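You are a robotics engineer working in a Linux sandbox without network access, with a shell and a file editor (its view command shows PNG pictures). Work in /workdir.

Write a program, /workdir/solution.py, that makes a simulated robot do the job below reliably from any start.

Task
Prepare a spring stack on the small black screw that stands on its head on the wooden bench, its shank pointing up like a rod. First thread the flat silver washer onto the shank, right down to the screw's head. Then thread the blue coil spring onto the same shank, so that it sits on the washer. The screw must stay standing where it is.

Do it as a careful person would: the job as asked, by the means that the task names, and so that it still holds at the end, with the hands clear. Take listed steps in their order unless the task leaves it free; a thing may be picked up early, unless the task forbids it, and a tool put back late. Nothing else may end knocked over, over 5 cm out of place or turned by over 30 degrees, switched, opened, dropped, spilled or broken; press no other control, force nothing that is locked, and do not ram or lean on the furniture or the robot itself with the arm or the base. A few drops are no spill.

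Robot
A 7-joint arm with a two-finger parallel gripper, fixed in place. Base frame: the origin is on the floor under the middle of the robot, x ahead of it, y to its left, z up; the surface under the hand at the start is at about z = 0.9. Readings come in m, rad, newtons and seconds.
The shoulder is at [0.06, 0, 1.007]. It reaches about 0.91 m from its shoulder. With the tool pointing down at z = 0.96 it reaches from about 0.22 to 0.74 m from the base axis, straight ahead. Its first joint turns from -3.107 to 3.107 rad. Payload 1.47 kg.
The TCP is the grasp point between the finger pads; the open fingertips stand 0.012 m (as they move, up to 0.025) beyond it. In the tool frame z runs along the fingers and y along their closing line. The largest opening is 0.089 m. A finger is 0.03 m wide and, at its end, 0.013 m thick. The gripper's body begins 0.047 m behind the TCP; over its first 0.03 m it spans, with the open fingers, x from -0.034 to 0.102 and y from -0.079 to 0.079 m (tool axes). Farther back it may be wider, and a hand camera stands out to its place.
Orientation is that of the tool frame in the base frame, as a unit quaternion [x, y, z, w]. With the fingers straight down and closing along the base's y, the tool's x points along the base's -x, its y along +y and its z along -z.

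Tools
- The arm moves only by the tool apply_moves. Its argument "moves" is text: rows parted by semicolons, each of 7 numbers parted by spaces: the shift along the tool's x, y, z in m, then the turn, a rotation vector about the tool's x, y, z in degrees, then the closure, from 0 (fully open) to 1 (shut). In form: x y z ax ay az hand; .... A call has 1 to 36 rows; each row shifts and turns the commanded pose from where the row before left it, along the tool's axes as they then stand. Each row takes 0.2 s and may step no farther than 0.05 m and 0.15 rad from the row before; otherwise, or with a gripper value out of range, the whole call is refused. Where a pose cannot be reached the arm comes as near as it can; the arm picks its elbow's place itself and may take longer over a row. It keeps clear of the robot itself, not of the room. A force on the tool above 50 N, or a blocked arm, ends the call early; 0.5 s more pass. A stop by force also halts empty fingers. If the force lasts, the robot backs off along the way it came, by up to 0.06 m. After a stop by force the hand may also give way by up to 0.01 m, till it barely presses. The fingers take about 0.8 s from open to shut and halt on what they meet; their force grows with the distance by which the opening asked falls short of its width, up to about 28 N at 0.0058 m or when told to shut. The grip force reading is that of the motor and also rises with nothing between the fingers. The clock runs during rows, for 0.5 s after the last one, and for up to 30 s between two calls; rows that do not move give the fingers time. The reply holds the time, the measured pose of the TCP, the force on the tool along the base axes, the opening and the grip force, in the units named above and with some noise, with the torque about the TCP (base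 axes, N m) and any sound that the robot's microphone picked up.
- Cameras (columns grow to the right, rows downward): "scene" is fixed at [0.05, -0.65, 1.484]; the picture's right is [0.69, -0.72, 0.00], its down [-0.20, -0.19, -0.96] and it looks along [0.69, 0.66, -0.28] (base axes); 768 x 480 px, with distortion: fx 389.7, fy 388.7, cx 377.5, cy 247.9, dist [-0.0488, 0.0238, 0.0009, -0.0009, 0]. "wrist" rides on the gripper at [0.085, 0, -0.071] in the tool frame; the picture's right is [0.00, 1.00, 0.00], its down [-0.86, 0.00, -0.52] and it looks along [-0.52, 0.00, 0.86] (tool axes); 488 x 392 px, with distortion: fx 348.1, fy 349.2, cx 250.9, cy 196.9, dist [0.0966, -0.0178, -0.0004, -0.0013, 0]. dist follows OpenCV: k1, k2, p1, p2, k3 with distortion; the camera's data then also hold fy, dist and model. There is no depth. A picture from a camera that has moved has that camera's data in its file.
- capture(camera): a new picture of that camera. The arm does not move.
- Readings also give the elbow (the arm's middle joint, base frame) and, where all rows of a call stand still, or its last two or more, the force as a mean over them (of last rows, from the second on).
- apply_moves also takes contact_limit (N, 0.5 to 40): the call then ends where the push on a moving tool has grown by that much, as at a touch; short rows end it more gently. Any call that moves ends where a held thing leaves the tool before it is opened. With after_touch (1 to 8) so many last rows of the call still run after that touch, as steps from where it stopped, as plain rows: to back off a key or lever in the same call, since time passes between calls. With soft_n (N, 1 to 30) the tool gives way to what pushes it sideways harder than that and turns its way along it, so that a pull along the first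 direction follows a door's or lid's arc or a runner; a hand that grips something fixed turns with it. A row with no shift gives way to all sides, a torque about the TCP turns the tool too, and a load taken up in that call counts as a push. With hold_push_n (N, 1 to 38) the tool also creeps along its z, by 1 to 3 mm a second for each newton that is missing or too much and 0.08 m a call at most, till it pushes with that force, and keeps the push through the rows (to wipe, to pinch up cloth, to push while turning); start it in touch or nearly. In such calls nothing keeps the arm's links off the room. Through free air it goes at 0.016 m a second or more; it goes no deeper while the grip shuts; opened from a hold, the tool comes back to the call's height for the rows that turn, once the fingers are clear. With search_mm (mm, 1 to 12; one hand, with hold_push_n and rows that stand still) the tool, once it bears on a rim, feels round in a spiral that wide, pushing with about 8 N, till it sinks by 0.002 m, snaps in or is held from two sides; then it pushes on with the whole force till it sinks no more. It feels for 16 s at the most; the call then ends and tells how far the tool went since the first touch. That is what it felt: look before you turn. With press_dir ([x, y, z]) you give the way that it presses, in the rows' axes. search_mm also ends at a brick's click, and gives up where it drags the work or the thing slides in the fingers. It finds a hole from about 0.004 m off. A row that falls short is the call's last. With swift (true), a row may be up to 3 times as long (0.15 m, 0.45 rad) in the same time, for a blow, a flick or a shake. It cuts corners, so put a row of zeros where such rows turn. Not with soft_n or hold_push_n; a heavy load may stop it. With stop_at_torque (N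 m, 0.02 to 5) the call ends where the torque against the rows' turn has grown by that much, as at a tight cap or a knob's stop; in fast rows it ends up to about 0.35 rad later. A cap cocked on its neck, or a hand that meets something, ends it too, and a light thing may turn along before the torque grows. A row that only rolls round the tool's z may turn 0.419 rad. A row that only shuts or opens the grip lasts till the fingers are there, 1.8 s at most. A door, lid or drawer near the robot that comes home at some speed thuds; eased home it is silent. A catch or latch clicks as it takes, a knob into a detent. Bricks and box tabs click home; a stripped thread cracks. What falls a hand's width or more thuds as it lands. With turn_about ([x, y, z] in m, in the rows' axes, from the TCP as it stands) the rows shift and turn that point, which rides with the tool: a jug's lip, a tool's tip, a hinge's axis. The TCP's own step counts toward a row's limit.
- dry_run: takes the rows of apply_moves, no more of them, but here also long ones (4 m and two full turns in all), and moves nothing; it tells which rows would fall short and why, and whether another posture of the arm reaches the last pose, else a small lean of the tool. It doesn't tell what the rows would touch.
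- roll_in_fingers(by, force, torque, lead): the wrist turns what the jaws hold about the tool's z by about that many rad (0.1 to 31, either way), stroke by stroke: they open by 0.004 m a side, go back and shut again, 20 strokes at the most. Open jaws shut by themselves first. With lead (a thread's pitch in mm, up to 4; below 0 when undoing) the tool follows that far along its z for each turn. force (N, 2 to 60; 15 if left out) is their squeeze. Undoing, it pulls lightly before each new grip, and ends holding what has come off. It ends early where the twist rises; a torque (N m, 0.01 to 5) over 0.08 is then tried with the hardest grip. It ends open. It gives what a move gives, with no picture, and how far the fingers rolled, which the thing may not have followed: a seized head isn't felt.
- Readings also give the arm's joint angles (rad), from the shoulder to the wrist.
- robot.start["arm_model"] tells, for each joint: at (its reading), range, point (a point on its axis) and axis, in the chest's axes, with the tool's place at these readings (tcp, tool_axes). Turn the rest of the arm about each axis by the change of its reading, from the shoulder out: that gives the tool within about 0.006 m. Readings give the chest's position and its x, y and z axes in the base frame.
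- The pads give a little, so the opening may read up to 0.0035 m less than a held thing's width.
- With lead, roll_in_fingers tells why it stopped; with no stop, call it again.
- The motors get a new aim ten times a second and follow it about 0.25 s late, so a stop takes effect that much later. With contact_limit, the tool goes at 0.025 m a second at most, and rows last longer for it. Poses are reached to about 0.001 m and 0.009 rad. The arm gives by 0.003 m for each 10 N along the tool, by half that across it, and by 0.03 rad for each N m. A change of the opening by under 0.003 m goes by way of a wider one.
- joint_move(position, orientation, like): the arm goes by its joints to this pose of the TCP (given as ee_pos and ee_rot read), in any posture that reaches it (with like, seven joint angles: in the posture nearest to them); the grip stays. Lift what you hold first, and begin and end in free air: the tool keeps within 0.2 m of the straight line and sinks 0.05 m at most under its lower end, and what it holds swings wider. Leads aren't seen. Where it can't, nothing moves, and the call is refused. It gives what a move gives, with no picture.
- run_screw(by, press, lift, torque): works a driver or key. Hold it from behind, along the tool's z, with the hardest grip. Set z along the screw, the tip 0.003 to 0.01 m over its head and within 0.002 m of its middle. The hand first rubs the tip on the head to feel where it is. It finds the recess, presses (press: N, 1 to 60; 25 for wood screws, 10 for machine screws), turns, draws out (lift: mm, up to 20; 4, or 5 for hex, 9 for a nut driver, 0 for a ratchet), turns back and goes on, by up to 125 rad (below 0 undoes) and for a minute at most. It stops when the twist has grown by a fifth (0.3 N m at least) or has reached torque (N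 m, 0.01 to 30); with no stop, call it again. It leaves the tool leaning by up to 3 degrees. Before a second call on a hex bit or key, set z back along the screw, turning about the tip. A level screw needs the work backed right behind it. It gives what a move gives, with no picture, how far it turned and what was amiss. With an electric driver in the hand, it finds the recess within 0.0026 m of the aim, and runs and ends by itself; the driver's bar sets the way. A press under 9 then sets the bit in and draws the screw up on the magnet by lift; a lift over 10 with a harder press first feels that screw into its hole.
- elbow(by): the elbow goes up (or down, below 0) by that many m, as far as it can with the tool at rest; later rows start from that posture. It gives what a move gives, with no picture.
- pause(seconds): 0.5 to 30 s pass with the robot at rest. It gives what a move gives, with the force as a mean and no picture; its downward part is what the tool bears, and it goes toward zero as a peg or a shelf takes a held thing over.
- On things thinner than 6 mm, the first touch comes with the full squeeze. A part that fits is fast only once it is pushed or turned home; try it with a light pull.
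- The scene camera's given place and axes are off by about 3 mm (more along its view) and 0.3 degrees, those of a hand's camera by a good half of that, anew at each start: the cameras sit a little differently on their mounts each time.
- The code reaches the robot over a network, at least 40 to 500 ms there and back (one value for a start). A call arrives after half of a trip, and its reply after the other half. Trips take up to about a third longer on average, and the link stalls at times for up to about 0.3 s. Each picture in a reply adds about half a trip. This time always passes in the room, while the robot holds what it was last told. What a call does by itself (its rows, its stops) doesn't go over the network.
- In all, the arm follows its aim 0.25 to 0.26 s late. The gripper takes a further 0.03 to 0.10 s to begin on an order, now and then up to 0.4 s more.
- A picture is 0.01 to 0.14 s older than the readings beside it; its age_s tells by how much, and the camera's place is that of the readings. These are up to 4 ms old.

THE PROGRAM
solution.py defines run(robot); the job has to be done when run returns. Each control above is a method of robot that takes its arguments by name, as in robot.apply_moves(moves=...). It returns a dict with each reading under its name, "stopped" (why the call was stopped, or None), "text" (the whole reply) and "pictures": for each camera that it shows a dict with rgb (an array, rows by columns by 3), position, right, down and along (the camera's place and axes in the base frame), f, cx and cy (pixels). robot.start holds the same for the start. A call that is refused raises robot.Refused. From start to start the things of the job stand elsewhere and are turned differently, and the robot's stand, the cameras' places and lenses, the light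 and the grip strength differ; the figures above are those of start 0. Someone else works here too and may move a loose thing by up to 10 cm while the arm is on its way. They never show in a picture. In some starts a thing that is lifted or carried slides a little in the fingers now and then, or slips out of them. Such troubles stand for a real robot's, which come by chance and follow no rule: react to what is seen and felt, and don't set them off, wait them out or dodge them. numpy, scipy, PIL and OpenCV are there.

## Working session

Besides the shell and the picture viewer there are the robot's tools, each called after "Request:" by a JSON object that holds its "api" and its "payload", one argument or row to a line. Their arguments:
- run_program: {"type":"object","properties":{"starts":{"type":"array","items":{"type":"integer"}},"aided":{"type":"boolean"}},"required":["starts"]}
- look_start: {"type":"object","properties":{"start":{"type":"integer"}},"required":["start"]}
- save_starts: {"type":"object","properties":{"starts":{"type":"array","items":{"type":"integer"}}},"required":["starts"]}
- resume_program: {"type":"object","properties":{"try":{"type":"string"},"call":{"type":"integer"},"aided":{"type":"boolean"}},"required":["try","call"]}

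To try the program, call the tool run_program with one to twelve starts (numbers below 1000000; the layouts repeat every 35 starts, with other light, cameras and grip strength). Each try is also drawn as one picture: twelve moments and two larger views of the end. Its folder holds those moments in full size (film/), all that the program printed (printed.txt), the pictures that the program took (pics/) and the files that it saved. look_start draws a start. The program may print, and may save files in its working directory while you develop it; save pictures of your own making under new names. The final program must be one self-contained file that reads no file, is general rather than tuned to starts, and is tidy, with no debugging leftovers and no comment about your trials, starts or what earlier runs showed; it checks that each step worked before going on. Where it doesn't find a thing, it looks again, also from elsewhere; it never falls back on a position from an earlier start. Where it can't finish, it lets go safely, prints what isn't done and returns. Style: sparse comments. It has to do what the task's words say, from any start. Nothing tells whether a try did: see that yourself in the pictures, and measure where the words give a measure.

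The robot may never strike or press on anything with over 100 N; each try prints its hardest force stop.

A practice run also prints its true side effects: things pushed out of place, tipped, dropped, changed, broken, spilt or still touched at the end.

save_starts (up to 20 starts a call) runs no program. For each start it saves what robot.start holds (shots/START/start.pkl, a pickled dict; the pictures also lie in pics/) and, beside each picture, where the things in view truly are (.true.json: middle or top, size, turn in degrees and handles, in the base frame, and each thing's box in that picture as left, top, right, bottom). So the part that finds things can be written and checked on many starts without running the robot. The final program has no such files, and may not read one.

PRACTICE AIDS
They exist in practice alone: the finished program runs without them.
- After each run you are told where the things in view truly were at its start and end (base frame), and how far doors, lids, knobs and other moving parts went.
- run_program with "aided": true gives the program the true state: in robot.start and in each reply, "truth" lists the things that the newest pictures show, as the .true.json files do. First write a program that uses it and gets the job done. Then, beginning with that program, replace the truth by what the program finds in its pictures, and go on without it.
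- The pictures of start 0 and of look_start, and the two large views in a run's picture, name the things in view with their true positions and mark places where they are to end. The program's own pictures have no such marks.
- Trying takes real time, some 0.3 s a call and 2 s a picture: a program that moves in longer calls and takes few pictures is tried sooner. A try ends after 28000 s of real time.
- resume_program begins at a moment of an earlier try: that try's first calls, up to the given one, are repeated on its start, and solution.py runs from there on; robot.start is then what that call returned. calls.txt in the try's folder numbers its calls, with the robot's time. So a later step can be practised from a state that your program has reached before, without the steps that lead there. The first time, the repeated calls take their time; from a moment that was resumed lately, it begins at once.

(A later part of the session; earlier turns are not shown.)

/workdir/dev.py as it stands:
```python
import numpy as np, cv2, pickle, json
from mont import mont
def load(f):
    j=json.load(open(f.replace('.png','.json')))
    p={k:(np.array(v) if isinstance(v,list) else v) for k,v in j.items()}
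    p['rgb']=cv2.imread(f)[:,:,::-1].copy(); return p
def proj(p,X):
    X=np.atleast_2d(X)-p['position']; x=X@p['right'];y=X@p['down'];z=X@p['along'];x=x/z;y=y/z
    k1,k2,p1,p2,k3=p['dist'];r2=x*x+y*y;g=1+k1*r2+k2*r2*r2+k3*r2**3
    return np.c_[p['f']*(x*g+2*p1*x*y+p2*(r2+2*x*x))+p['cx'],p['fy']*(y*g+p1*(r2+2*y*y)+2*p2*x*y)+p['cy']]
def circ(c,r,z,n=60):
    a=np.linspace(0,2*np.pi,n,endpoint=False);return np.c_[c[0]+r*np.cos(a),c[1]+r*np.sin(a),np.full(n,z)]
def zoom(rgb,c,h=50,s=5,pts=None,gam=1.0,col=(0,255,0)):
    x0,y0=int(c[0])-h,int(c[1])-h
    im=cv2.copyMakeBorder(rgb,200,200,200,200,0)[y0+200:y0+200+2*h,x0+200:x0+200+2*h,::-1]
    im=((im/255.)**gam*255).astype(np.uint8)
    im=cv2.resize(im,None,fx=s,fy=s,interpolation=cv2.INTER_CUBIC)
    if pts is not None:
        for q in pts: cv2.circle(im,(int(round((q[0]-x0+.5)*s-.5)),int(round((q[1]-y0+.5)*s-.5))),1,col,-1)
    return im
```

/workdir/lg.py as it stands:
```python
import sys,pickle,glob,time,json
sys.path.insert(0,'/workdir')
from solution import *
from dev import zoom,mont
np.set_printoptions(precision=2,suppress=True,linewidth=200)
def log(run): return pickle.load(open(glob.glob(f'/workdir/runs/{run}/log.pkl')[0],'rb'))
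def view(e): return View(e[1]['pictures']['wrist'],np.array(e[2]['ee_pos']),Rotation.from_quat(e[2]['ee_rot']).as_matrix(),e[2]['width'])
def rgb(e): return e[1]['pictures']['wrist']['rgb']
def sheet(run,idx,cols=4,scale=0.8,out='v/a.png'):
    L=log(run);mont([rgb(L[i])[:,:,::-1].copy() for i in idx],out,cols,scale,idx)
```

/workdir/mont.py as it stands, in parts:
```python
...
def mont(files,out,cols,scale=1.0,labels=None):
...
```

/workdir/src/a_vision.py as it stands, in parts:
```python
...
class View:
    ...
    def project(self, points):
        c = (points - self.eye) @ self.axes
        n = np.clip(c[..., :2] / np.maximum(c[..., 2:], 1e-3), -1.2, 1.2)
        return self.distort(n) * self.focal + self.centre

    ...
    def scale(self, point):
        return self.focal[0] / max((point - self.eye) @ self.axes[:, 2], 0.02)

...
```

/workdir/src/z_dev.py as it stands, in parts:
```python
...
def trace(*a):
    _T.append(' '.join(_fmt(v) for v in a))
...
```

```bash
cd /workdir && cat > tr.py <<'EOF'
import sys,re
pat=sys.argv[2] if len(sys.argv)>2 else '.'
lo=int(sys.argv[3]) if len(sys.argv)>3 else 0; hi=int(sys.argv[4]) if len(sys.argv)>4 else 10**9
for i,l in enumerate(open(f'runs/{sys.argv[1]}/trace.txt')):
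    if lo<=i<hi and re.search(pat,l):
        l=re.sub(r"; the commanded.*?\[",' [',l.strip()).replace("'",'').replace(', ',' ').replace('the force on the tool changed by as much as was asked','touch').replace('stopped in ','')
        l=re.sub(r'\(cap sc [^)]*\)','',l) if 'S' not in sys.argv[5:] else l
        print(i,re.sub(r'(\.\d\d)\d\d\b',r'\1',l)[:170])
EOF
python tr.py 012_start19 'pic |STOP|located|standup|end|down|retry|grasp|match|carry' 25; echo; python tr.py 012_start3 . 0 30; echo;  python tr.py 012_start9 . 45 75
```

```text
28 STOP call 30 row 31: touch [600.0 72.9 935.2] [0.5 0.4 1.0] 0.02
30 pic 10 call 33 t 66.80 [600.1 73.1 985.5] (washer [0.593 0.078 0.911] 0)  (die sp [0.538 0.093 0.919] 0)
33 pic 11 call 37 t 76.00 [540.1 92.3 1039.4] (washer [0.593 0.078 0.911] 0)  (die sp [0.538 0.093 0.919] 0)
34 located spring [539.0 92.8 900.0] [0.0 0.0 1000.0] 1.00
37 pic 12 call 39 t 78.10 [539.4 92.8 992.0] (washer [0.593 0.078 0.911] 0)  (die sp [0.538 0.093 0.919] 0)
39 pic 13 call 41 t 80.00 [538.9 92.9 972.5] (washer [0.593 0.078 0.911] 0)  (die sp [0.538 0.093 0.919] 0)
41 grasp [537.9 93.8 933.9] 0.02
43 pic 14 call 44 t 86.00 [537.9 93.8 933.9] (washer [0.593 0.078 0.911] 0)  (die sp [0.538 0.093 0.919] 0)
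44 carry 0.05 34
45 carry 0.08 0
46 STOP call 47 row 20: the held thing left the tool [548.8 107.0 1013.5] [-0.4 0.6 -0.8] 0.01
47 retry spring
48 pic 15 call 50 t 98.80 [549.0 106.5 1063.6] (washer [0.593 0.078 0.911] 0)  (die sp [0.539 0.055 0.912] 91)
50 pic 16 call 52 t 104.00 [539.3 53.2 1040.4] (washer [0.593 0.078 0.911] 0)  (die sp [0.539 0.055 0.912] 91)
51 located spring [539.7 54.6 900.0] [190.5 981.7 0.0] 0.95
56 standup 2.80 -0.95 -4.69
65 end 0.28 [587.0 177.1 900.0] -4.38
66 grasp [538.3 67.6 929.5] 0.02
67 carry 0.05 10
68 carry 0.08 0
69 STOP call 60 row 18: the held thing left the tool [588.9 158.6 1015.4] [-0.8 -1.2 0.3] 0.01
70 down [584.7 161.7 979.5]
71 retry spring
72 pic 17 call 63 t 134.40 [588.2 159.1 1065.4] (washer [0.593 0.078 0.911] 0)  (die sp [0.559 0.159 0.912] 91)
74 pic 18 call 65 t 136.70 [557.1 158.3 1039.8] (washer [0.593 0.078 0.911] 0)  (die sp [0.559 0.159 0.912] 91)
75 pic 19 call 68 t 145.80 [589.0 159.9 1120.3] (washer [0.593 0.078 0.911] 0)  (die sp [0.559 0.159 0.912] 91)
76 pic 20 call 70 t 151.60 [589.0 159.5 1120.3] (washer [0.593 0.078 0.911] 0)  (die sp [0.559 0.159 0.912] 91)
77 pic 21 call 72 t 157.30 [525.7 70.9 1220.7] (washer [0.593 0.078 0.911] 0)  (die sp [0.559 0.159 0.912] 91)
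78 pic 22 call 74 t 160.30 [447.3 265.2 1220.5] (washer [0.593 0.078 0.911] 0)  (die sp [0.559 0.159 0.912] 91)
79 pic 23 call 76 t 162.70 [375.2 98.1 1220.6] (washer [0.593 0.078 0.911] 0)  (die sp [0.559 0.159 0.912] 91)
80 pic 24 call 78 t 166.40 [313.8 397.1 1219.6] (washer [0.593 0.078 0.911] 0)  (die sp [0.559 0.159 0.912] 91)
81 pic 25 call 80 t 171.10 [509.1 -138.9 1221.0] (washer [0.593 0.078 0.911] 0)  (die sp [0.559 0.159 0.912] 91)
82 pic 26 call 82 t 175.60 [585.0 -53.5 1221.5] (washer [0.593 0.078 0.911] 0)  (die sp [0.559 0.159 0.912] 91)
83 pic 27 call 84 t 178.20 [556.6 179.7 1220.4] (washer [0.593 0.078 0.911] 0)  (die sp [0.559 0.159 0.912] 91)
84 pic 28 call 86 t 181.30 [428.2 378.9 1220.5] (washer [0.593 0.078 0.911] 0)  (die sp [0.559 0.159 0.912] 91)
86 pic 29 call 88 t 187.30 [556.5 165.7 1040.6] (washer [0.593 0.078 0.911] 0)  (die sp [0.559 0.159 0.912] 91)
87 located spring [559.5 159.2 900.0] [-407.7 913.1 0.0] 0.95
92 standup 0.00 -0.95 -4.60
101 end 0.15 [596.9 229.4 900.0] -4.60
102 STOP call 92 row 4: the arm was blocked (upper arm on something outside) [555.0 170.4 960.5] [-0.6 0.6 -0.4] 0.05
103 retry spring
104 pic 30 call 93 t 202.60 [555.0 170.4 960.5] (washer [0.593 0.078 0.911] 0)  (die sp [0.559 0.159 0.912] 91)
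106 pic 31 call 97 t 210.00 [558.5 154.9 1040.4] (washer [0.593 0.078 0.911] 0)  (die sp [0.559 0.159 0.912] 91)
107 pic 32 call 100 t 221.20 [555.5 167.9 1118.9] (washer [0.593 0.078 0.911] 0)  (die sp [0.559 0.159 0.912] 91)
108 pic 33 call 102 t 227.10 [555.5 168.1 1119.1] (washer [0.593 0.078 0.911] 0)  (die sp [0.559 0.159 0.912] 91)
109 pic 34 call 104 t 232.80 [525.5 69.1 1219.3] (washer [0.593 0.078 0.911] 0)  (die sp [0.559 0.159 0.912] 91)
110 pic 35 call 106 t 235.70 [446.8 263.6 1220.8] (washer [0.593 0.078 0.911] 0)  (die sp [0.559 0.159 0.912] 91)
111 pic 36 call 108 t 238.20 [374.9 97.0 1218.2] (washer [0.593 0.078 0.911] 0)  (die sp [0.559 0.159 0.912] 91)
112 pic 37 call 110 t 242.10 [315.1 393.7 1221.7] (washer [0.593 0.078 0.911] 0)  (die sp [0.559 0.159 0.912] 91)
113 pic 38 call 112 t 246.70 [510.0 -139.1 1218.9] (washer [0.593 0.078 0.911] 0)  (die sp [0.559 0.159 0.912] 91)
114 pic 39 call 114 t 251.20 [584.7 -52.9 1219.7] (washer [0.593 0.078 0.911] 0)  (die sp [0.559 0.159 0.912] 91)
115 pic 40 call 116 t 253.80 [555.8 180.8 1220.3] (washer [0.593 0.078 0.911] 0)  (die sp [0.559 0.159 0.912] 91)
116 pic 41 call 118 t 256.50 [428.6 378.4 1219.1] (washer [0.593 0.078 0.911] 0)  (die sp [0.559 0.159 0.912] 91)
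118 pic 42 call 120 t 262.60 [556.1 166.0 1039.6] (washer [0.593 0.078 0.911] 0)  (die sp [0.559 0.159 0.912] 91)
119 located spring [559.7 159.2 900.0] [-419.7 907.7 0.0] 0.95
124 standup 0.00 -0.95 -4.58
133 end 0.17 [597.0 229.3 900.0] -4.74
134 grasp [553.9 170.8 929.6] 0.02
135 carry 0.05 0
136 STOP call 127 row 1: the held thing left the tool [554.2 170.5 982.8] [0.0 0.6 0.5] 0.01
137 down [565.8 140.7 965.7]
138 retry spring
139 pic 43 call 130 t 291.20 [554.2 170.3 1033.7] (washer [0.593 0.078 0.911] 0)  (die sp [0.56 0.159 0.912] 91)
141 pic 44 call 133 t 298.20 [559.3 155.8 1039.9] (washer [0.593 0.078 0.911] 0)  (die sp [0.56 0.159 0.912] 91)
142 pic 45 call 136 t 309.60 [554.3 169.7 1119.6] (washer [0.593 0.078 0.911] 0)  (die sp [0.56 0.159 0.912] 91)
144 pic 46 call 139 t 321.30 [560.7 158.9 1041.8] (washer [0.593 0.078 0.911] 0)  (die sp [0.56 0.159 0.912] 91)
145 pic 47 call 141 t 328.10 [553.4 169.8 1119.9] (washer [0.593 0.078 0.911] 0)  (die sp [0.56 0.159 0.912] 91)
146 pic 48 call 143 t 333.90 [525.6 70.1 1218.8] (washer [0.593 0.078 0.911] 0)  (die sp [0.56 0.159 0.912] 91)
147 pic 49 call 145 t 336.60 [448.2 265.3 1219.6] (washer [0.593 0.078 0.911] 0)  (die sp [0.56 0.159 0.912] 91)
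148 pic 50 call 147 t 339.20 [376.5 97.2 1220.1] (washer [0.593 0.078 0.911] 0)  (die sp [0.56 0.159 0.912] 91)
149 pic 51 call 149 t 343.00 [314.3 395.5 1219.2] (washer [0.593 0.078 0.911] 0)  (die sp [0.56 0.159 0.912] 91)
150 pic 52 call 151 t 347.90 [509.6 -137.3 1218.2] (washer [0.593 0.078 0.911] 0)  (die sp [0.56 0.159 0.912] 91)
151 pic 53 call 153 t 353.10 [585.8 -52.5 1220.2] (washer [0.593 0.078 0.911] 0)  (die sp [0.56 0.159 0.912] 91)
152 pic 54 call 155 t 356.50 [556.2 181.1 1219.7] (washer [0.593 0.078 0.911] 0)  (die sp [0.56 0.159 0.912] 91)
153 pic 55 call 157 t 359.40 [427.9 378.2 1220.6] (washer [0.593 0.078 0.911] 0)  (die sp [0.56 0.159 0.912] 91)
154 pic 56 call 159 t 363.50 [222.1 253.6 1220.9] (washer [0.593 0.078 0.911] 0)  (die sp [0.56 0.159 0.912] 91)
155 pic 57 call 161 t 367.20 [359.9 0.5 1220.3] (washer [0.593 0.078 0.911] 0)  (die sp [0.56 0.159 0.912] 91)

0 pic 0 call 2 t 2.90 [524.8 69.7 1220.1]
1 pic 1 call 4 t 6.20 [448.0 266.5 1218.4]
2 pic 2 call 6 t 9.20 [375.9 99.4 1220.0]
3 stance 1 1.75 -1.48 -0.53 0.00 0.00
4 pic 3 call 8 t 13.60 [698.3 154.7 1040.8] (washer [0.728 0.252 0.901] 0)  (die sp [0.719 0.031 0.919] 0)
5 located screw [727.8 159.5 900.0] [0.0 0.0 1000.0] 1.00
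6 pic 4 call 10 t 17.40 [673.0 234.9 1039.3] (washer [0.728 0.252 0.901] 0)  (die sp [0.719 0.031 0.919] 0)
7 located washer [727.6 254.8 900.0] [0.0 0.0 1000.0] 0.94
8 stance 3 0.16 -4.15 -4.94 0.00 0.00
9 stance 3 0.16 -2.34 -3.14 -0.42 0.00
10 STOP call 16 row 7: touch [671.5 237.2 925.5] [-0.1 0.0 0.2] 0.01
11 raked [652.4 195.1 926.3]
12 retry washer
13 pic 5 call 21 t 57.20 [651.2 195.4 976.6] (washer [0.728 0.252 0.901] 0)  (die sp [0.719 0.031 0.919] 0)
14 pic 6 call 25 t 61.70 [673.2 233.8 1040.0] (washer [0.728 0.252 0.901] 0)  (die sp [0.719 0.031 0.919] 0)
15 located washer [727.4 254.9 900.0] [0.0 0.0 1000.0] 0.95
16 stance 3 0.13 -4.62 -4.94 0.00 0.00
17 stance 3 0.16 -2.34 -3.14 -0.42 0.00
18 STOP call 31 row 8: touch [671.4 235.7 925.3] [-0.3 0.6 1.3] 0.01
19 raked [651.0 193.0 926.3]
20 retry washer
21 pic 7 call 36 t 99.60 [651.4 193.7 976.6] (washer [0.728 0.252 0.901] 0)  (die sp [0.719 0.031 0.919] 0)
22 pic 8 call 40 t 104.00 [674.7 234.3 1040.0] (washer [0.728 0.252 0.901] 0)  (die sp [0.719 0.031 0.919] 0)
23 located washer [727.4 254.8 900.0] [0.0 0.0 1000.0] 0.91
24 stance 3 0.13 -4.62 -4.94 0.00 0.00
25 stance 3 0.16 -2.34 -3.14 -0.42 0.00
26 STOP call 46 row 6: touch [672.5 236.0 925.6] [0.0 -1.3 0.3] 0.01
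27 raked [654.0 191.0 925.7]
28 retry washer
29 pic 9 call 51 t 141.40 [654.4 192.1 976.3] (washer [0.728 0.252 0.901] 0)  (die sp [0.719 0.031 0.919] 0)

45 seat [0.1 0.7 9.9]
46 pic 15 call 48 t 86.40 [690.7 4.3 984.7] (washer [0.69 0.006 0.911] 0)  (die sp [0.791 0.066 0.919] 0)
47 seated washer [0.3 0.9 9.5] 0.76
48 pic 16 call 52 t 95.90 [714.3 57.8 1040.6] (washer [0.69 0.006 0.911] 0)  (die sp [0.791 0.066 0.919] 0)
49 located spring [791.2 64.3 900.0] [0.0 0.0 1000.0] 0.93
50 stance 3 10.32 -3.87 -5.75 0.00 0.00
51 stance 3 7.36 -4.03 -5.75 -0.12 0.00
52 stance 3 2.29 -4.03 -5.75 -0.24 0.00
53 stance 2 7.49 -3.87 -4.03 -0.24 0
54 pic 17 call 55 t 99.30 [716.9 58.4 1037.4] (washer [0.69 0.006 0.911] 0)  (die sp [0.791 0.066 0.919] 0)
55 pick spring [791.2 64.7 900.0] 0.95
56 pic 18 call 57 t 100.80 [718.5 58.0 1034.2] (washer [0.69 0.006 0.911] 0)  (die sp [0.791 0.066 0.919] 0)
57 pick spring [791.6 64.7 900.0] 0.81
58 grasp [722.9 58.8 1024.2] 0.01
59 retry spring
60 pic 19 call 60 t 105.00 [722.9 58.8 1024.2] (washer [0.69 0.006 0.911] 0)  (die sp [0.791 0.066 0.919] 0)
61 pic 20 call 63 t 108.10 [713.8 58.5 1039.4] (washer [0.69 0.006 0.911] 0)  (die sp [0.791 0.066 0.919] 0)
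62 located spring [791.6 64.4 900.0] [0.0 0.0 1000.0] 0.98
63 stance 3 9.87 -3.71 -5.76 0.00 0.00
64 stance 3 7.09 -3.71 -5.76 -0.12 0.00
65 stance 3 2.23 -3.87 -5.76 -0.24 0.00
66 stance 2 7.17 -3.87 -3.87 -0.24 0
67 pic 21 call 66 t 111.80 [717.4 58.6 1036.7] (washer [0.69 0.006 0.911] 0)  (die sp [0.791 0.066 0.919] 0)
68 pick spring [790.8 64.3 900.0] 0.93
69 pic 22 call 68 t 113.20 [718.6 59.1 1034.4] (washer [0.69 0.006 0.911] 0)  (die sp [0.791 0.066 0.919] 0)
70 pick spring [791.4 64.3 900.0] 0.96
71 grasp [722.1 58.4 1024.0] 0.01
72 retry spring
73 pic 23 call 71 t 117.50 [722.1 58.4 1024.0] (washer [0.69 0.006 0.911] 0)  (die sp [0.791 0.066 0.919] 0)
74 pic 24 call 74 t 120.60 [714.9 57.8 1039.4] (washer [0.69 0.006 0.911] 0)  (die sp [0.791 0.066 0.919] 0)
```

```bash
cd /workdir && python tr.py 012_start1 'pic |STOP|located|standup|end|down|retry|grasp|match|carry|seat' 25 | cut -c1-150; cat > mv.py <<'EOF'
import sys,pickle,numpy as np
np.set_printoptions(precision=2,suppress=True,linewidth=200)
M=pickle.load(open(f'runs/{sys.argv[1]}/moves.pkl','rb'))
for i,(n,kw,r) in enumerate(M):
    if int(sys.argv[2])<=i<int(sys.argv[3]):
        print(i,n,r['clock'],np.round(np.array(r['ee_pos'])*1e3),np.array(r.get('joint angles',r.get('joint_angles',[]))),np.array(r['elbow']),(r['stopped'] or '')[:60], r['text'][:int(sys.argv[4])] if len(sys.argv)>4 else '')
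EOF
python mv.py 012_start3 3 11 200; python - <<'EOF'
import pickle,numpy as np
np.set_printoptions(precision=4,suppress=True,linewidth=200)
s=pickle.load(open('/workdir/shots/0/start.pkl','rb'));m=s['arm_model']
for k,v in m.items(): print(k,np.array(v) if not isinstance(v,str) else v)
print([k for k in s])
EOF
```

```text
27 STOP call 29 row 33: touch [659.8 255.9 935.1] [-1.1 -0.1 0.5] 0.02
28 seat [0.7 0.1 9.9]
29 pic 10 call 32 t 62.40 [659.2 255.9 984.0] (washer [0.66 0.253 0.911] 0)  (die sp [0.511 0.08 0.919] 0)
30 seated washer [0.6 -1.0 9.5] 1.00
32 pic 11 call 36 t 68.00 [511.6 79.3 1040.6] (washer [0.66 0.253 0.911] 0)  (die sp [0.511 0.08 0.919] 0)
33 located spring [510.9 80.5 900.0] [0.0 0.0 1000.0] 0.99
36 pic 12 call 39 t 76.00 [511.5 79.8 992.9] (washer [0.66 0.253 0.911] 0)  (die sp [0.511 0.08 0.919] 0)
38 pic 13 call 41 t 78.20 [511.9 80.4 973.3] (washer [0.66 0.253 0.911] 0)  (die sp [0.511 0.08 0.919] 0)
40 grasp [511.9 81.2 934.1] 0.02
42 pic 14 call 44 t 84.50 [511.9 81.2 934.1] (washer [0.66 0.253 0.911] 0)  (die sp [0.511 0.08 0.919] 0)
43 carry 0.05 2
44 pic 15 call 48 t 92.00 [694.6 215.5 985.3] (washer [0.66 0.253 0.911] 0)  (die sp [0.695 0.215 0.97] 0)
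45 match 0.42
46 carry 0.05 2
47 STOP call 51 row 15: touch [512.9 80.5 934.1] [-0.8 -1.1 0.4] 0.02
48 down [512.0 79.9 900.0]
49 retry spring
50 pic 16 call 54 t 106.90 [512.5 80.6 983.5] (washer [0.66 0.253 0.911] 0)  (die sp [0.512 0.08 0.919] 0)
52 pic 17 call 58 t 112.10 [512.4 80.0 1039.3] (washer [0.66 0.253 0.911] 0)  (die sp [0.512 0.08 0.919] 0)
53 located spring [512.5 80.9 900.0] [0.0 0.0 1000.0] 1.00
56 pic 18 call 61 t 116.20 [513.1 80.8 993.0] (washer [0.66 0.253 0.911] 0)  (die sp [0.512 0.08 0.919] 0)
58 pic 19 call 63 t 118.60 [512.4 79.8 972.5] (washer [0.66 0.253 0.911] 0)  (die sp [0.512 0.08 0.919] 0)
60 grasp [512.2 80.6 933.6] 0.02
62 pic 20 call 66 t 125.00 [512.2 80.6 933.6] (washer [0.66 0.253 0.911] 0)  (die sp [0.512 0.08 0.919] 0)
63 carry 0.05 2
64 pic 21 call 70 t 132.40 [688.9 210.0 985.9] (washer [0.66 0.253 0.911] 0)  (die sp [0.689 0.21 0.971] 2)
65 match 0.45
66 carry 0.05 1
67 STOP call 73 row 15: touch [512.9 80.3 934.1] [0.1 -0.1 0.3] 0.02
68 down [512.2 80.0 900.5]
69 retry spring
70 pic 22 call 76 t 146.60 [512.9 80.5 983.8] (washer [0.66 0.253 0.911] 0)  (die sp [0.513 0.08 0.919] 0)
72 pic 23 call 78 t 149.50 [512.2 81.2 1040.0] (washer [0.66 0.253 0.911] 0)  (die sp [0.513 0.08 0.919] 0)
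73 located spring [513.5 81.7 900.0] [0.0 0.0 1000.0] 1.00
76 pic 24 call 80 t 152.00 [513.3 82.4 993.3] (washer [0.66 0.253 0.911] 0)  (die sp [0.513 0.08 0.919] 0)
78 pic 25 call 82 t 154.50 [513.3 81.0 973.0] (washer [0.66 0.253 0.911] 0)  (die sp [0.513 0.08 0.919] 0)
80 grasp [512.3 80.1 933.4] 0.02
82 pic 26 call 85 t 160.70 [512.3 80.1 933.4] (washer [0.66 0.253 0.911] 0)  (die sp [0.513 0.081 0.919] 0)
83 carry 0.05 1
84 pic 27 call 89 t 168.10 [690.0 208.3 985.1] (washer [0.66 0.253 0.911] 0)  (die sp [0.69 0.21 0.949] 4)
85 match 0.02
86 carry 0.05 1
87 STOP call 90 row 14: the held thing left the tool [512.3 79.5 985.2] [0.5 0.7 0.1] 0.01
88 down [512.5 80.4 951.8]
89 retry spring
90 pic 28 call 93 t 177.70 [511.7 79.3 1035.0] (washer [0.66 0.253 0.911] 0)  (die sp [0.508 0.068 0.912] 90)
92 pic 29 call 96 t 181.40 [509.0 69.4 1040.4] (washer [0.66 0.253 0.911] 0)  (die sp [0.508 0.068 0.912] 90)
93 located spring [508.4 69.4 900.0] [659.7 751.6 0.0] 0.99
98 standup 0.00 -0.95 -5.58
112 end 0.01 [510.2 74.6 900.0] -5.58
113 grasp [516.9 78.6 929.3] 0.02
114 carry 0.05 7
115 carry 0.08 0
116 STOP call 106 row 14: touch [503.2 66.7 936.8] [-0.5 -0.6 -0.3] 0.02
117 down [510.0 74.2 902.5]
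118 retry spring
119 pic 30 call 109 t 218.70 [502.8 66.9 986.4] (washer [0.66 0.253 0.911] 0)  (die sp [0.51 0.074 0.919] 179)
121 pic 31 call 113 t 224.20 [510.6 75.6 1039.8] (washer [0.66 0.253 0.911] 0)  (die sp [0.51 0.074 0.919] 179)
122 located spring [509.8 75.0 900.0] [0.0 0.0 1000.0] 1.00
125 pic 32 call 116 t 233.90 [509.9 76.3 993.0] (washer [0.66 0.253 0.911] 0)  (die sp [0.51 0.074 0.919] 179)
127 pic 33 call 118 t 236.30 [510.2 75.3 973.3] (washer [0.66 0.253 0.911] 0)  (die sp [0.51 0.074 0.919] 179)
129 grasp [510.0 74.3 933.6] 0.02
131 pic 34 call 121 t 242.80 [510.0 74.3 933.6] (washer [0.66 0.253 0.911] 0)  (die sp [0.51 0.074 0.919] 180)
132 carry 0.05 0
133 pic 35 call 125 t 250.60 [689.7 210.0 985.7] (washer [0.66 0.253 0.911] 0)  (die sp [0.69 0.21 0.971] 180)
134 match 0.58
136 pic 36 call 127 t 253.30 [659.3 256.5 986.1] (washer [0.66 0.253 0.911] 0)  (die sp [0.659 0.257 0.971] 180)
137 match 0.66
139 STOP call 129 row 28: touch [659.7 256.5 945.8] [0.2 -0.5 0.8] 0.02
140 seat [-0.0 -0.1 12.2]
141 pic 37 call 132 t 267.50 [659.2 256.2 995.2] (washer [0.661 0.253 0.911] 0)  (die sp [0.66 0.257 0.931] 179)
142 seated spring [1.5 0.5 12.0] 0.97
3 apply_moves 13.6 [ 698.  155. 1041.] [ 0.17  0.82  0.17  0.64 -0.13  1.69 -1.62] [0.3  0.05 1.17]  clock: 13.6
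ee_pos: [0.6983, 0.1547, 1.0408]
ee_rot: [0.583, 0.813, 0.002, 0.0]
force: [-0.4, -0.6, 0.7]
ft_torque: [0.04, 0.0, -0.06]
width: 0.089
grasp_force: 0.1
joint angles: [0.173, 0.817, 0.175,
4 apply_moves 17.4 [ 673.  235. 1039.] [ 0.25  0.83  0.32  0.64 -0.24  1.7  -2.47] [0.3  0.08 1.17]  clock: 17.4
ee_pos: [0.673, 0.2349, 1.0393]
ee_rot: [0.117, 0.993, 0.0, 0.0]
force: [0.4, -0.1, -0.2]
ft_torque: [0.01, 0.0, 0.01]
width: 0.089
grasp_force: 0.0
joint angles: [0.248, 0.826, 0.323, 0.6
5 apply_moves 20.0 [ 674.  236. 1039.] [ 0.3   0.93  0.25  0.44 -0.19  1.8  -2.41] [0.31 0.09 1.14]  clock: 20.0
ee_pos: [0.6738, 0.2357, 1.0386]
ee_rot: [0.157, 0.988, 0.003, -0.01]
force: [0.4, 0.7, -0.2]
ft_torque: [0.02, 0.0, -0.01]
width: 0.0121
grasp_force: 0.0
joint angles: [0.3, 0.934, 0.251,
6 apply_moves 21.0 [ 674.  237. 1037.] [ 0.31  0.95  0.24  0.41 -0.18  1.81 -2.4 ] [0.31 0.09 1.13]  clock: 21.0
ee_pos: [0.6735, 0.2368, 1.0367]
ee_rot: [0.166, 0.986, 0.002, -0.012]
force: [-0.5, -0.3, 0.2]
ft_torque: [0.04, -0.05, 0.02]
width: 0.0121
grasp_force: 0.0
joint angles: [0.309, 0.949, 0
7 apply_moves 28.9 [ 674.  237. 1002.] [ 0.25  0.78  0.25  0.83 -0.15  1.57 -2.38] [0.29 0.07 1.18]  clock: 28.9
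ee_pos: [0.6738, 0.2373, 1.0022]
ee_rot: [0.166, 0.986, 0.003, -0.01]
force: [0.3, 0.1, -0.9]
ft_torque: [0.01, 0.0, -0.01]
width: 0.0121
grasp_force: 0.1
joint angles: [0.25, 0.777, 0.246
8 apply_moves 36.9 [672. 237. 966.] [ 0.23  0.74  0.25  1.   -0.15  1.43 -2.37] [0.29 0.07 1.19]  clock: 36.9
ee_pos: [0.6719, 0.2368, 0.966]
ee_rot: [0.166, 0.986, 0.003, -0.01]
force: [-0.1, 0.0, -0.5]
ft_torque: [-0.05, 0.01, -0.01]
width: 0.0121
grasp_force: 0.1
joint angles: [0.225, 0.737, 0.
9 apply_moves 44.8 [671. 237. 930.] [ 0.21  0.73  0.25  1.12 -0.16  1.33 -2.36] [0.28 0.06 1.19]  clock: 44.8
ee_pos: [0.6708, 0.2373, 0.9298]
ee_rot: [0.166, 0.986, 0.003, -0.01]
force: [-0.5, -0.2, 0.5]
ft_torque: [0.01, -0.04, 0.0]
width: 0.0121
grasp_force: 0.1
joint angles: [0.213, 0.731, 0.2
10 apply_moves 47.0 [672. 237. 926.] [ 0.21  0.73  0.25  1.12 -0.16  1.32 -2.36] [0.28 0.06 1.19] stopped in row 7: the force on the tool changed by as much a clock: 47.0
ee_pos: [0.6715, 0.2372, 0.9255]
ee_rot: [0.166, 0.986, 0.003, -0.01]
force: [-0.1, 0.0, 0.2]
ft_torque: [0.02, 0.01, -0.04]
width: 0.0121
grasp_force: 0.0
joint angles: [0.213, 0.735, 0.2
at [ 1.1451 -0.7686 -0.4123  2.0553 -0.2903  1.8017 -2.3696]
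range [[-3.0543  3.0543]
 [-2.0246  2.0595]
 [-3.0543  3.0543]
 [-0.0524  3.1591]
 [-3.0543  3.0543]
 [-1.6581  3.1067]
 [-3.0543  3.0543]]
point [[ 0.06    0.      0.    ]
 [ 0.06    0.      0.    ]
 [-0.0241 -0.1855  0.2106]
 [ 0.0093 -0.1627  0.2441]
 [ 0.2515  0.0422  0.3947]
 [ 0.2515  0.0422  0.3947]
 [ 0.3059  0.0952  0.2977]]
axis [[ 0.      0.      1.    ]
 [-0.9107  0.413   0.    ]
 [-0.2871 -0.6331  0.7188]
 [-0.7155  0.6407  0.2786]
 [ 0.6973  0.6792  0.2289]
 [-0.6977  0.7164 -0.0001]
 [ 0.0001 -0.0001 -1.    ]]
slides [False False False False False False False]
tcp [0.3059 0.0952 0.1479]
tool_axes [[-1.     -0.0002 -0.0001]
 [-0.0002  1.     -0.0001]
 [ 0.0001 -0.0001 -1.    ]]
['stopped', 'text', 'clock', 'ee_pos', 'ee_rot', 'force', 'ft_torque', 'width', 'grasp_force', 'joint angles', 'elbow', 'chest position', 'chest axes', 'pictures', 'arm_model']
```

```bash
cd /workdir && python mv.py 012_start19 30 76; echo; python mv.py 012_start1 66 78; grep -c . runs/012_start*/trace.txt; grep -h match runs/012_start*/trace.txt | tr '\n' ' '
```

```text
30 apply_moves 89.7 [ 538.   93. 1014.] [ 0.15  0.03  0.04  1.87 -0.    1.24 -2.23] [0.12 0.01 1.3 ]  
31 apply_moves 94.3 [ 549.  107. 1014.] [ 0.2   0.08  0.02  1.81 -0.    1.25 -0.23] [0.14 0.02 1.3 ] stopped in row 20: the held thing left the tool; the command 
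32 apply_moves 96.6 [ 548.  106. 1014.] [ 0.2   0.08  0.02  1.81 -0.    1.25 -0.23] [0.14 0.02 1.3 ]  
33 apply_moves 98.8 [ 549.  106. 1064.] [ 0.2   0.07  0.02  1.68 -0.    1.4  -0.23] [0.13 0.02 1.3 ]  
34 apply_moves 104.0 [ 539.   53. 1040.] [ 0.11  0.01  0.    1.82  0.    1.31 -2.06] [0.12 0.01 1.3 ]  
35 apply_moves 113.4 [ 539.   64. 1040.] [-0.85 -0.49  1.11  2.26 -0.39  0.78  1.38] [0.02 0.12 1.27]  
36 apply_moves 115.5 [ 539.   67. 1040.] [-1.48 -0.7   1.67  1.84 -0.26  1.31  1.72] [0.09 0.2  1.23]  
37 apply_moves 117.0 [539.  66. 962.] [-1.53 -0.77  1.79  1.94 -0.2   1.18  1.8 ] [0.1  0.22 1.21]  
38 apply_moves 119.5 [538.  68. 929.] [-1.56 -0.81  1.84  1.97 -0.17  1.12  1.83] [0.11 0.22 1.2 ]  
39 apply_moves 122.4 [538.  68. 930.] [-1.56 -0.81  1.84  1.97 -0.17  1.12  1.83] [0.11 0.22 1.2 ]  
40 apply_moves 124.3 [538.  68. 980.] [-1.51 -0.76  1.76  1.92 -0.21  1.21  1.78] [0.1  0.21 1.21]  
41 apply_moves 125.8 [ 538.   67. 1016.] [-1.49 -0.72  1.71  1.87 -0.24  1.27  1.75] [0.1  0.2  1.22]  
42 apply_moves 130.0 [ 589.  159. 1015.] [-2.25 -0.51  2.18  1.43  0.63  1.58  0.88] [0.2  0.1  1.25] stopped in row 18: the held thing left the tool; the command 
43 apply_moves 132.3 [ 589.  160. 1016.] [-2.25 -0.51  2.18  1.43  0.63  1.58  0.88] [0.2  0.1  1.25]  
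44 apply_moves 134.4 [ 588.  159. 1065.] [-2.29 -0.52  2.16  1.28  0.64  1.72  0.92] [0.2  0.1  1.25]  
45 apply_moves 136.7 [ 557.  158. 1040.] [-1.88 -0.28  2.04  1.65  0.25  1.37  0.94] [0.14 0.08 1.28]  
46 apply_moves 144.9 [ 589.  160. 1122.] [-2.41 -0.35  2.54  1.2   0.2   1.64 -2.66] [0.19 0.07 1.27]  
47 apply_moves 145.8 [ 589.  160. 1120.] [-2.41 -0.35  2.54  1.21  0.2   1.64 -2.66] [0.19 0.07 1.27]  
48 apply_moves 151.6 [ 589.  160. 1120.] [-2.24 -0.41  2.28  1.2   0.31  1.66 -0.62] [0.18 0.09 1.26]  
49 apply_moves 157.3 [ 526.   71. 1221.] [-2.39 -0.19  2.4   1.11  0.13  1.9  -2.63] [0.15 0.04 1.29]  
50 apply_moves 160.3 [ 447.  265. 1220.] [-2.   -0.16  2.48  1.13  0.1   1.89 -2.62] [0.13 0.07 1.29]  
51 apply_moves 162.7 [ 375.   98. 1221.] [-2.09  0.43  2.65  1.65 -0.21  1.88 -2.31] [ 0.04 -0.08  1.29]  
52 apply_moves 166.4 [ 314.  397. 1220.] [-1.67 -0.15  2.59  1.14  0.08  1.87 -2.29] [0.09 0.08 1.29]  
53 apply_moves 171.1 [ 509. -139. 1221.] [-2.46 -0.34  1.79  1.11  0.35  1.93 -2.48] [0.18 0.03 1.28]  
54 apply_moves 175.6 [ 585.  -54. 1222.] [-2.87 -0.68  1.87  0.51  0.83  2.2  -0.99] [0.26 0.01 1.23]  
55 apply_moves 178.2 [ 557.  180. 1220.] [-2.38 -0.67  1.85  0.56  0.81  2.18 -1.01] [0.23 0.1  1.23]  
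56 apply_moves 181.3 [ 428.  379. 1220.] [-1.94 -0.67  1.86  0.55  0.81  2.18 -1.  ] [0.18 0.16 1.23]  
57 apply_moves 187.3 [ 556.  166. 1041.] [-1.79 -0.37  1.9   1.62  0.36  1.41 -2.88] [0.13 0.11 1.27]  
58 apply_moves 196.9 [ 554.  169. 1041.] [-1.16 -1.23  1.22  2.24  1.21  0.9  -0.17] [-0.01  0.26  1.12]  
59 apply_moves 199.8 [ 554.  171. 1042.] [-1.49 -1.59  1.18  1.72  0.73  1.44  0.97] [0.09 0.29 1.02]  
60 apply_moves 201.3 [555. 170. 965.] [-1.43 -1.71  1.29  1.82  0.83  1.37  1.03] [0.07 0.3  0.98]  
61 apply_moves 202.6 [555. 170. 960.] [-1.43 -1.7   1.3   1.82  0.84  1.37  1.04] [0.07 0.3  0.98] stopped in row 4: the arm was blocked (upper arm on somethin 
62 apply_moves 204.6 [ 556.  168. 1011.] [-1.47 -1.63  1.23  1.77  0.76  1.4   1.  ] [0.08 0.3  1.01]  
63 apply_moves 205.7 [ 555.  168. 1040.] [-1.49 -1.58  1.19  1.73  0.72  1.43  0.98] [0.08 0.29 1.02]  
64 apply_moves 210.0 [ 558.  155. 1040.] [-1.81 -1.13  1.22  1.57  1.12  1.89  1.7 ] [0.17 0.24 1.15]  
65 apply_moves 218.5 [ 557.  165. 1102.] [-1.79 -0.51  1.71  1.42  0.51  1.64 -1.82] [0.14 0.14 1.26]  
66 apply_moves 221.2 [ 556.  168. 1119.] [-1.89 -0.38  1.93  1.36  0.36  1.64 -2.79] [0.15 0.1  1.27]  
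67 apply_moves 227.1 [ 556.  168. 1119.] [-1.8  -0.67  1.54  1.34  0.68  1.77 -0.88] [0.16 0.16 1.24]  
68 apply_moves 232.8 [ 526.   69. 1219.] [-2.02 -0.29  1.85  1.14  0.3   1.9  -2.75] [0.15 0.06 1.28]  
69 apply_moves 235.7 [ 447.  264. 1221.] [-1.62 -0.24  1.98  1.14  0.23  1.89 -2.7 ] [0.11 0.08 1.29]  
70 apply_moves 238.2 [ 375.   97. 1218.] [-1.61  0.61  2.44  1.65 -0.41  1.95 -2.07] [ 0.09 -0.14  1.27]  
71 apply_moves 242.1 [ 315.  394. 1222.] [-1.41 -0.18  2.25  1.13  0.15  1.88 -2.34] [0.09 0.09 1.29]  
72 apply_moves 246.7 [ 510. -139. 1219.] [-1.3   0.43  1.5   1.1  -0.46  1.97 -1.94] [ 0.14 -0.11  1.27]  
73 apply_moves 251.2 [ 585.  -53. 1220.] [-0.47  0.58  0.97  0.6  -0.55  2.1  -0.54] [ 0.24 -0.05  1.23]  
74 apply_moves 253.8 [ 556.  181. 1220.] [-0.01  0.61  1.02  0.56 -0.61  2.13 -0.53] [0.25 0.04 1.23]  
75 apply_moves 256.5 [ 429.  378. 1219.] [ 0.4   0.6   1.05  0.61 -0.61  2.11 -0.53] [0.21 0.11 1.24]  

66 apply_moves 191.8 [ 516.   78. 1039.] [ 0.07  0.42  0.54  1.45 -0.73  2.    2.45] [0.22 0.03 1.26]  
67 apply_moves 193.6 [ 516.   79. 1039.] [ 0.21  0.75  0.39  0.94 -0.65  2.38  2.66] [0.28 0.07 1.19]  
68 apply_moves 195.2 [517.  79. 963.] [ 0.14  0.76  0.43  1.15 -0.61  2.2   2.78] [0.29 0.06 1.19]  
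69 apply_moves 197.8 [517.  78. 929.] [ 0.13  0.78  0.42  1.21 -0.6   2.12  2.81] [0.3  0.05 1.18]  
70 apply_moves 200.9 [517.  79. 929.] [ 0.13  0.78  0.42  1.21 -0.6   2.12  2.81] [0.3  0.05 1.18]  
71 apply_moves 203.0 [517.  79. 980.] [ 0.16  0.74  0.4   1.11 -0.61  2.23  2.75] [0.29 0.06 1.19]  
72 apply_moves 204.6 [ 517.   79. 1014.] [ 0.19  0.74  0.38  1.03 -0.62  2.31  2.69] [0.28 0.07 1.19]  
73 apply_moves 208.1 [ 503.   68. 1014.] [-0.28 -0.31  0.27  2.31  0.51  0.91  2.  ] [0.03 0.03 1.3 ]  
74 apply_moves 210.1 [503.  68. 959.] [-0.26 -0.25  0.29  2.41  0.56  0.76  1.94] [0.05 0.02 1.31]  
75 apply_moves 213.7 [503.  67. 937.] [-0.25 -0.21  0.29  2.44  0.59  0.69  1.91] [0.05 0.02 1.3 ] stopped in row 14: the force on the tool changed by as much  
76 apply_moves 216.5 [503.  67. 937.] [-0.25 -0.21  0.29  2.44  0.59  0.69  1.91] [0.05 0.02 1.3 ]  
77 apply_moves 218.7 [503.  67. 986.] [-0.26 -0.29  0.28  2.37  0.54  0.83  1.97] [0.03 0.03 1.3 ]  
runs/012_start1/trace.txt:143
runs/012_start11/trace.txt:64
runs/012_start12/trace.txt:94
runs/012_start19/trace.txt:156
runs/012_start2/trace.txt:93
runs/012_start3/trace.txt:102
runs/012_start4/trace.txt:97
runs/012_start9/trace.txt:204
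match 0.4296 match 0.4587 match 0.0207 match 0.5882 match 0.6672 match 0.7566 match 0.7485 match 0.9302 match 0.9303 match 0.1842 match 0.7747 match 0.7816 match 0.9378 match 0.9343 
```

```bash
cd /workdir && cat > t7.py <<'EOF'
from lg import *
ims=[];lab=[]
for run,idx in (('012_start1',(14,15,29,33,35,25)),('012_start19',(16,18,29,31,42,44))):
    L=log(run)
    for i in idx:
        v=view(L[i]);t=[t for t in L[i][1]['truth'] if t['name']=='die spring'][0]
        ims.append(zoom(rgb(L[i]),v.project(np.array(t['centre'])),h=int(v.scale(np.array(t['centre']))*.028),s=1));ims[-1]=cv2.resize(ims[-1],(380,380),interpolation=cv2.INTER_CUBIC);lab.append(f"{i} t{t['tilt']} y{t['yaw']}")
print(t)
mont(ims,'v/a.png',4,1,lab)
EOF
python t7.py
```

```text
{'name': 'die spring', 'centre': [0.56, 0.159, 0.912], 'size': [0.025, 0.025, 0.038], 'yaw': 15.0, 'tilt': 91, 'foot_top_z': [0.898, 0.926]}
```

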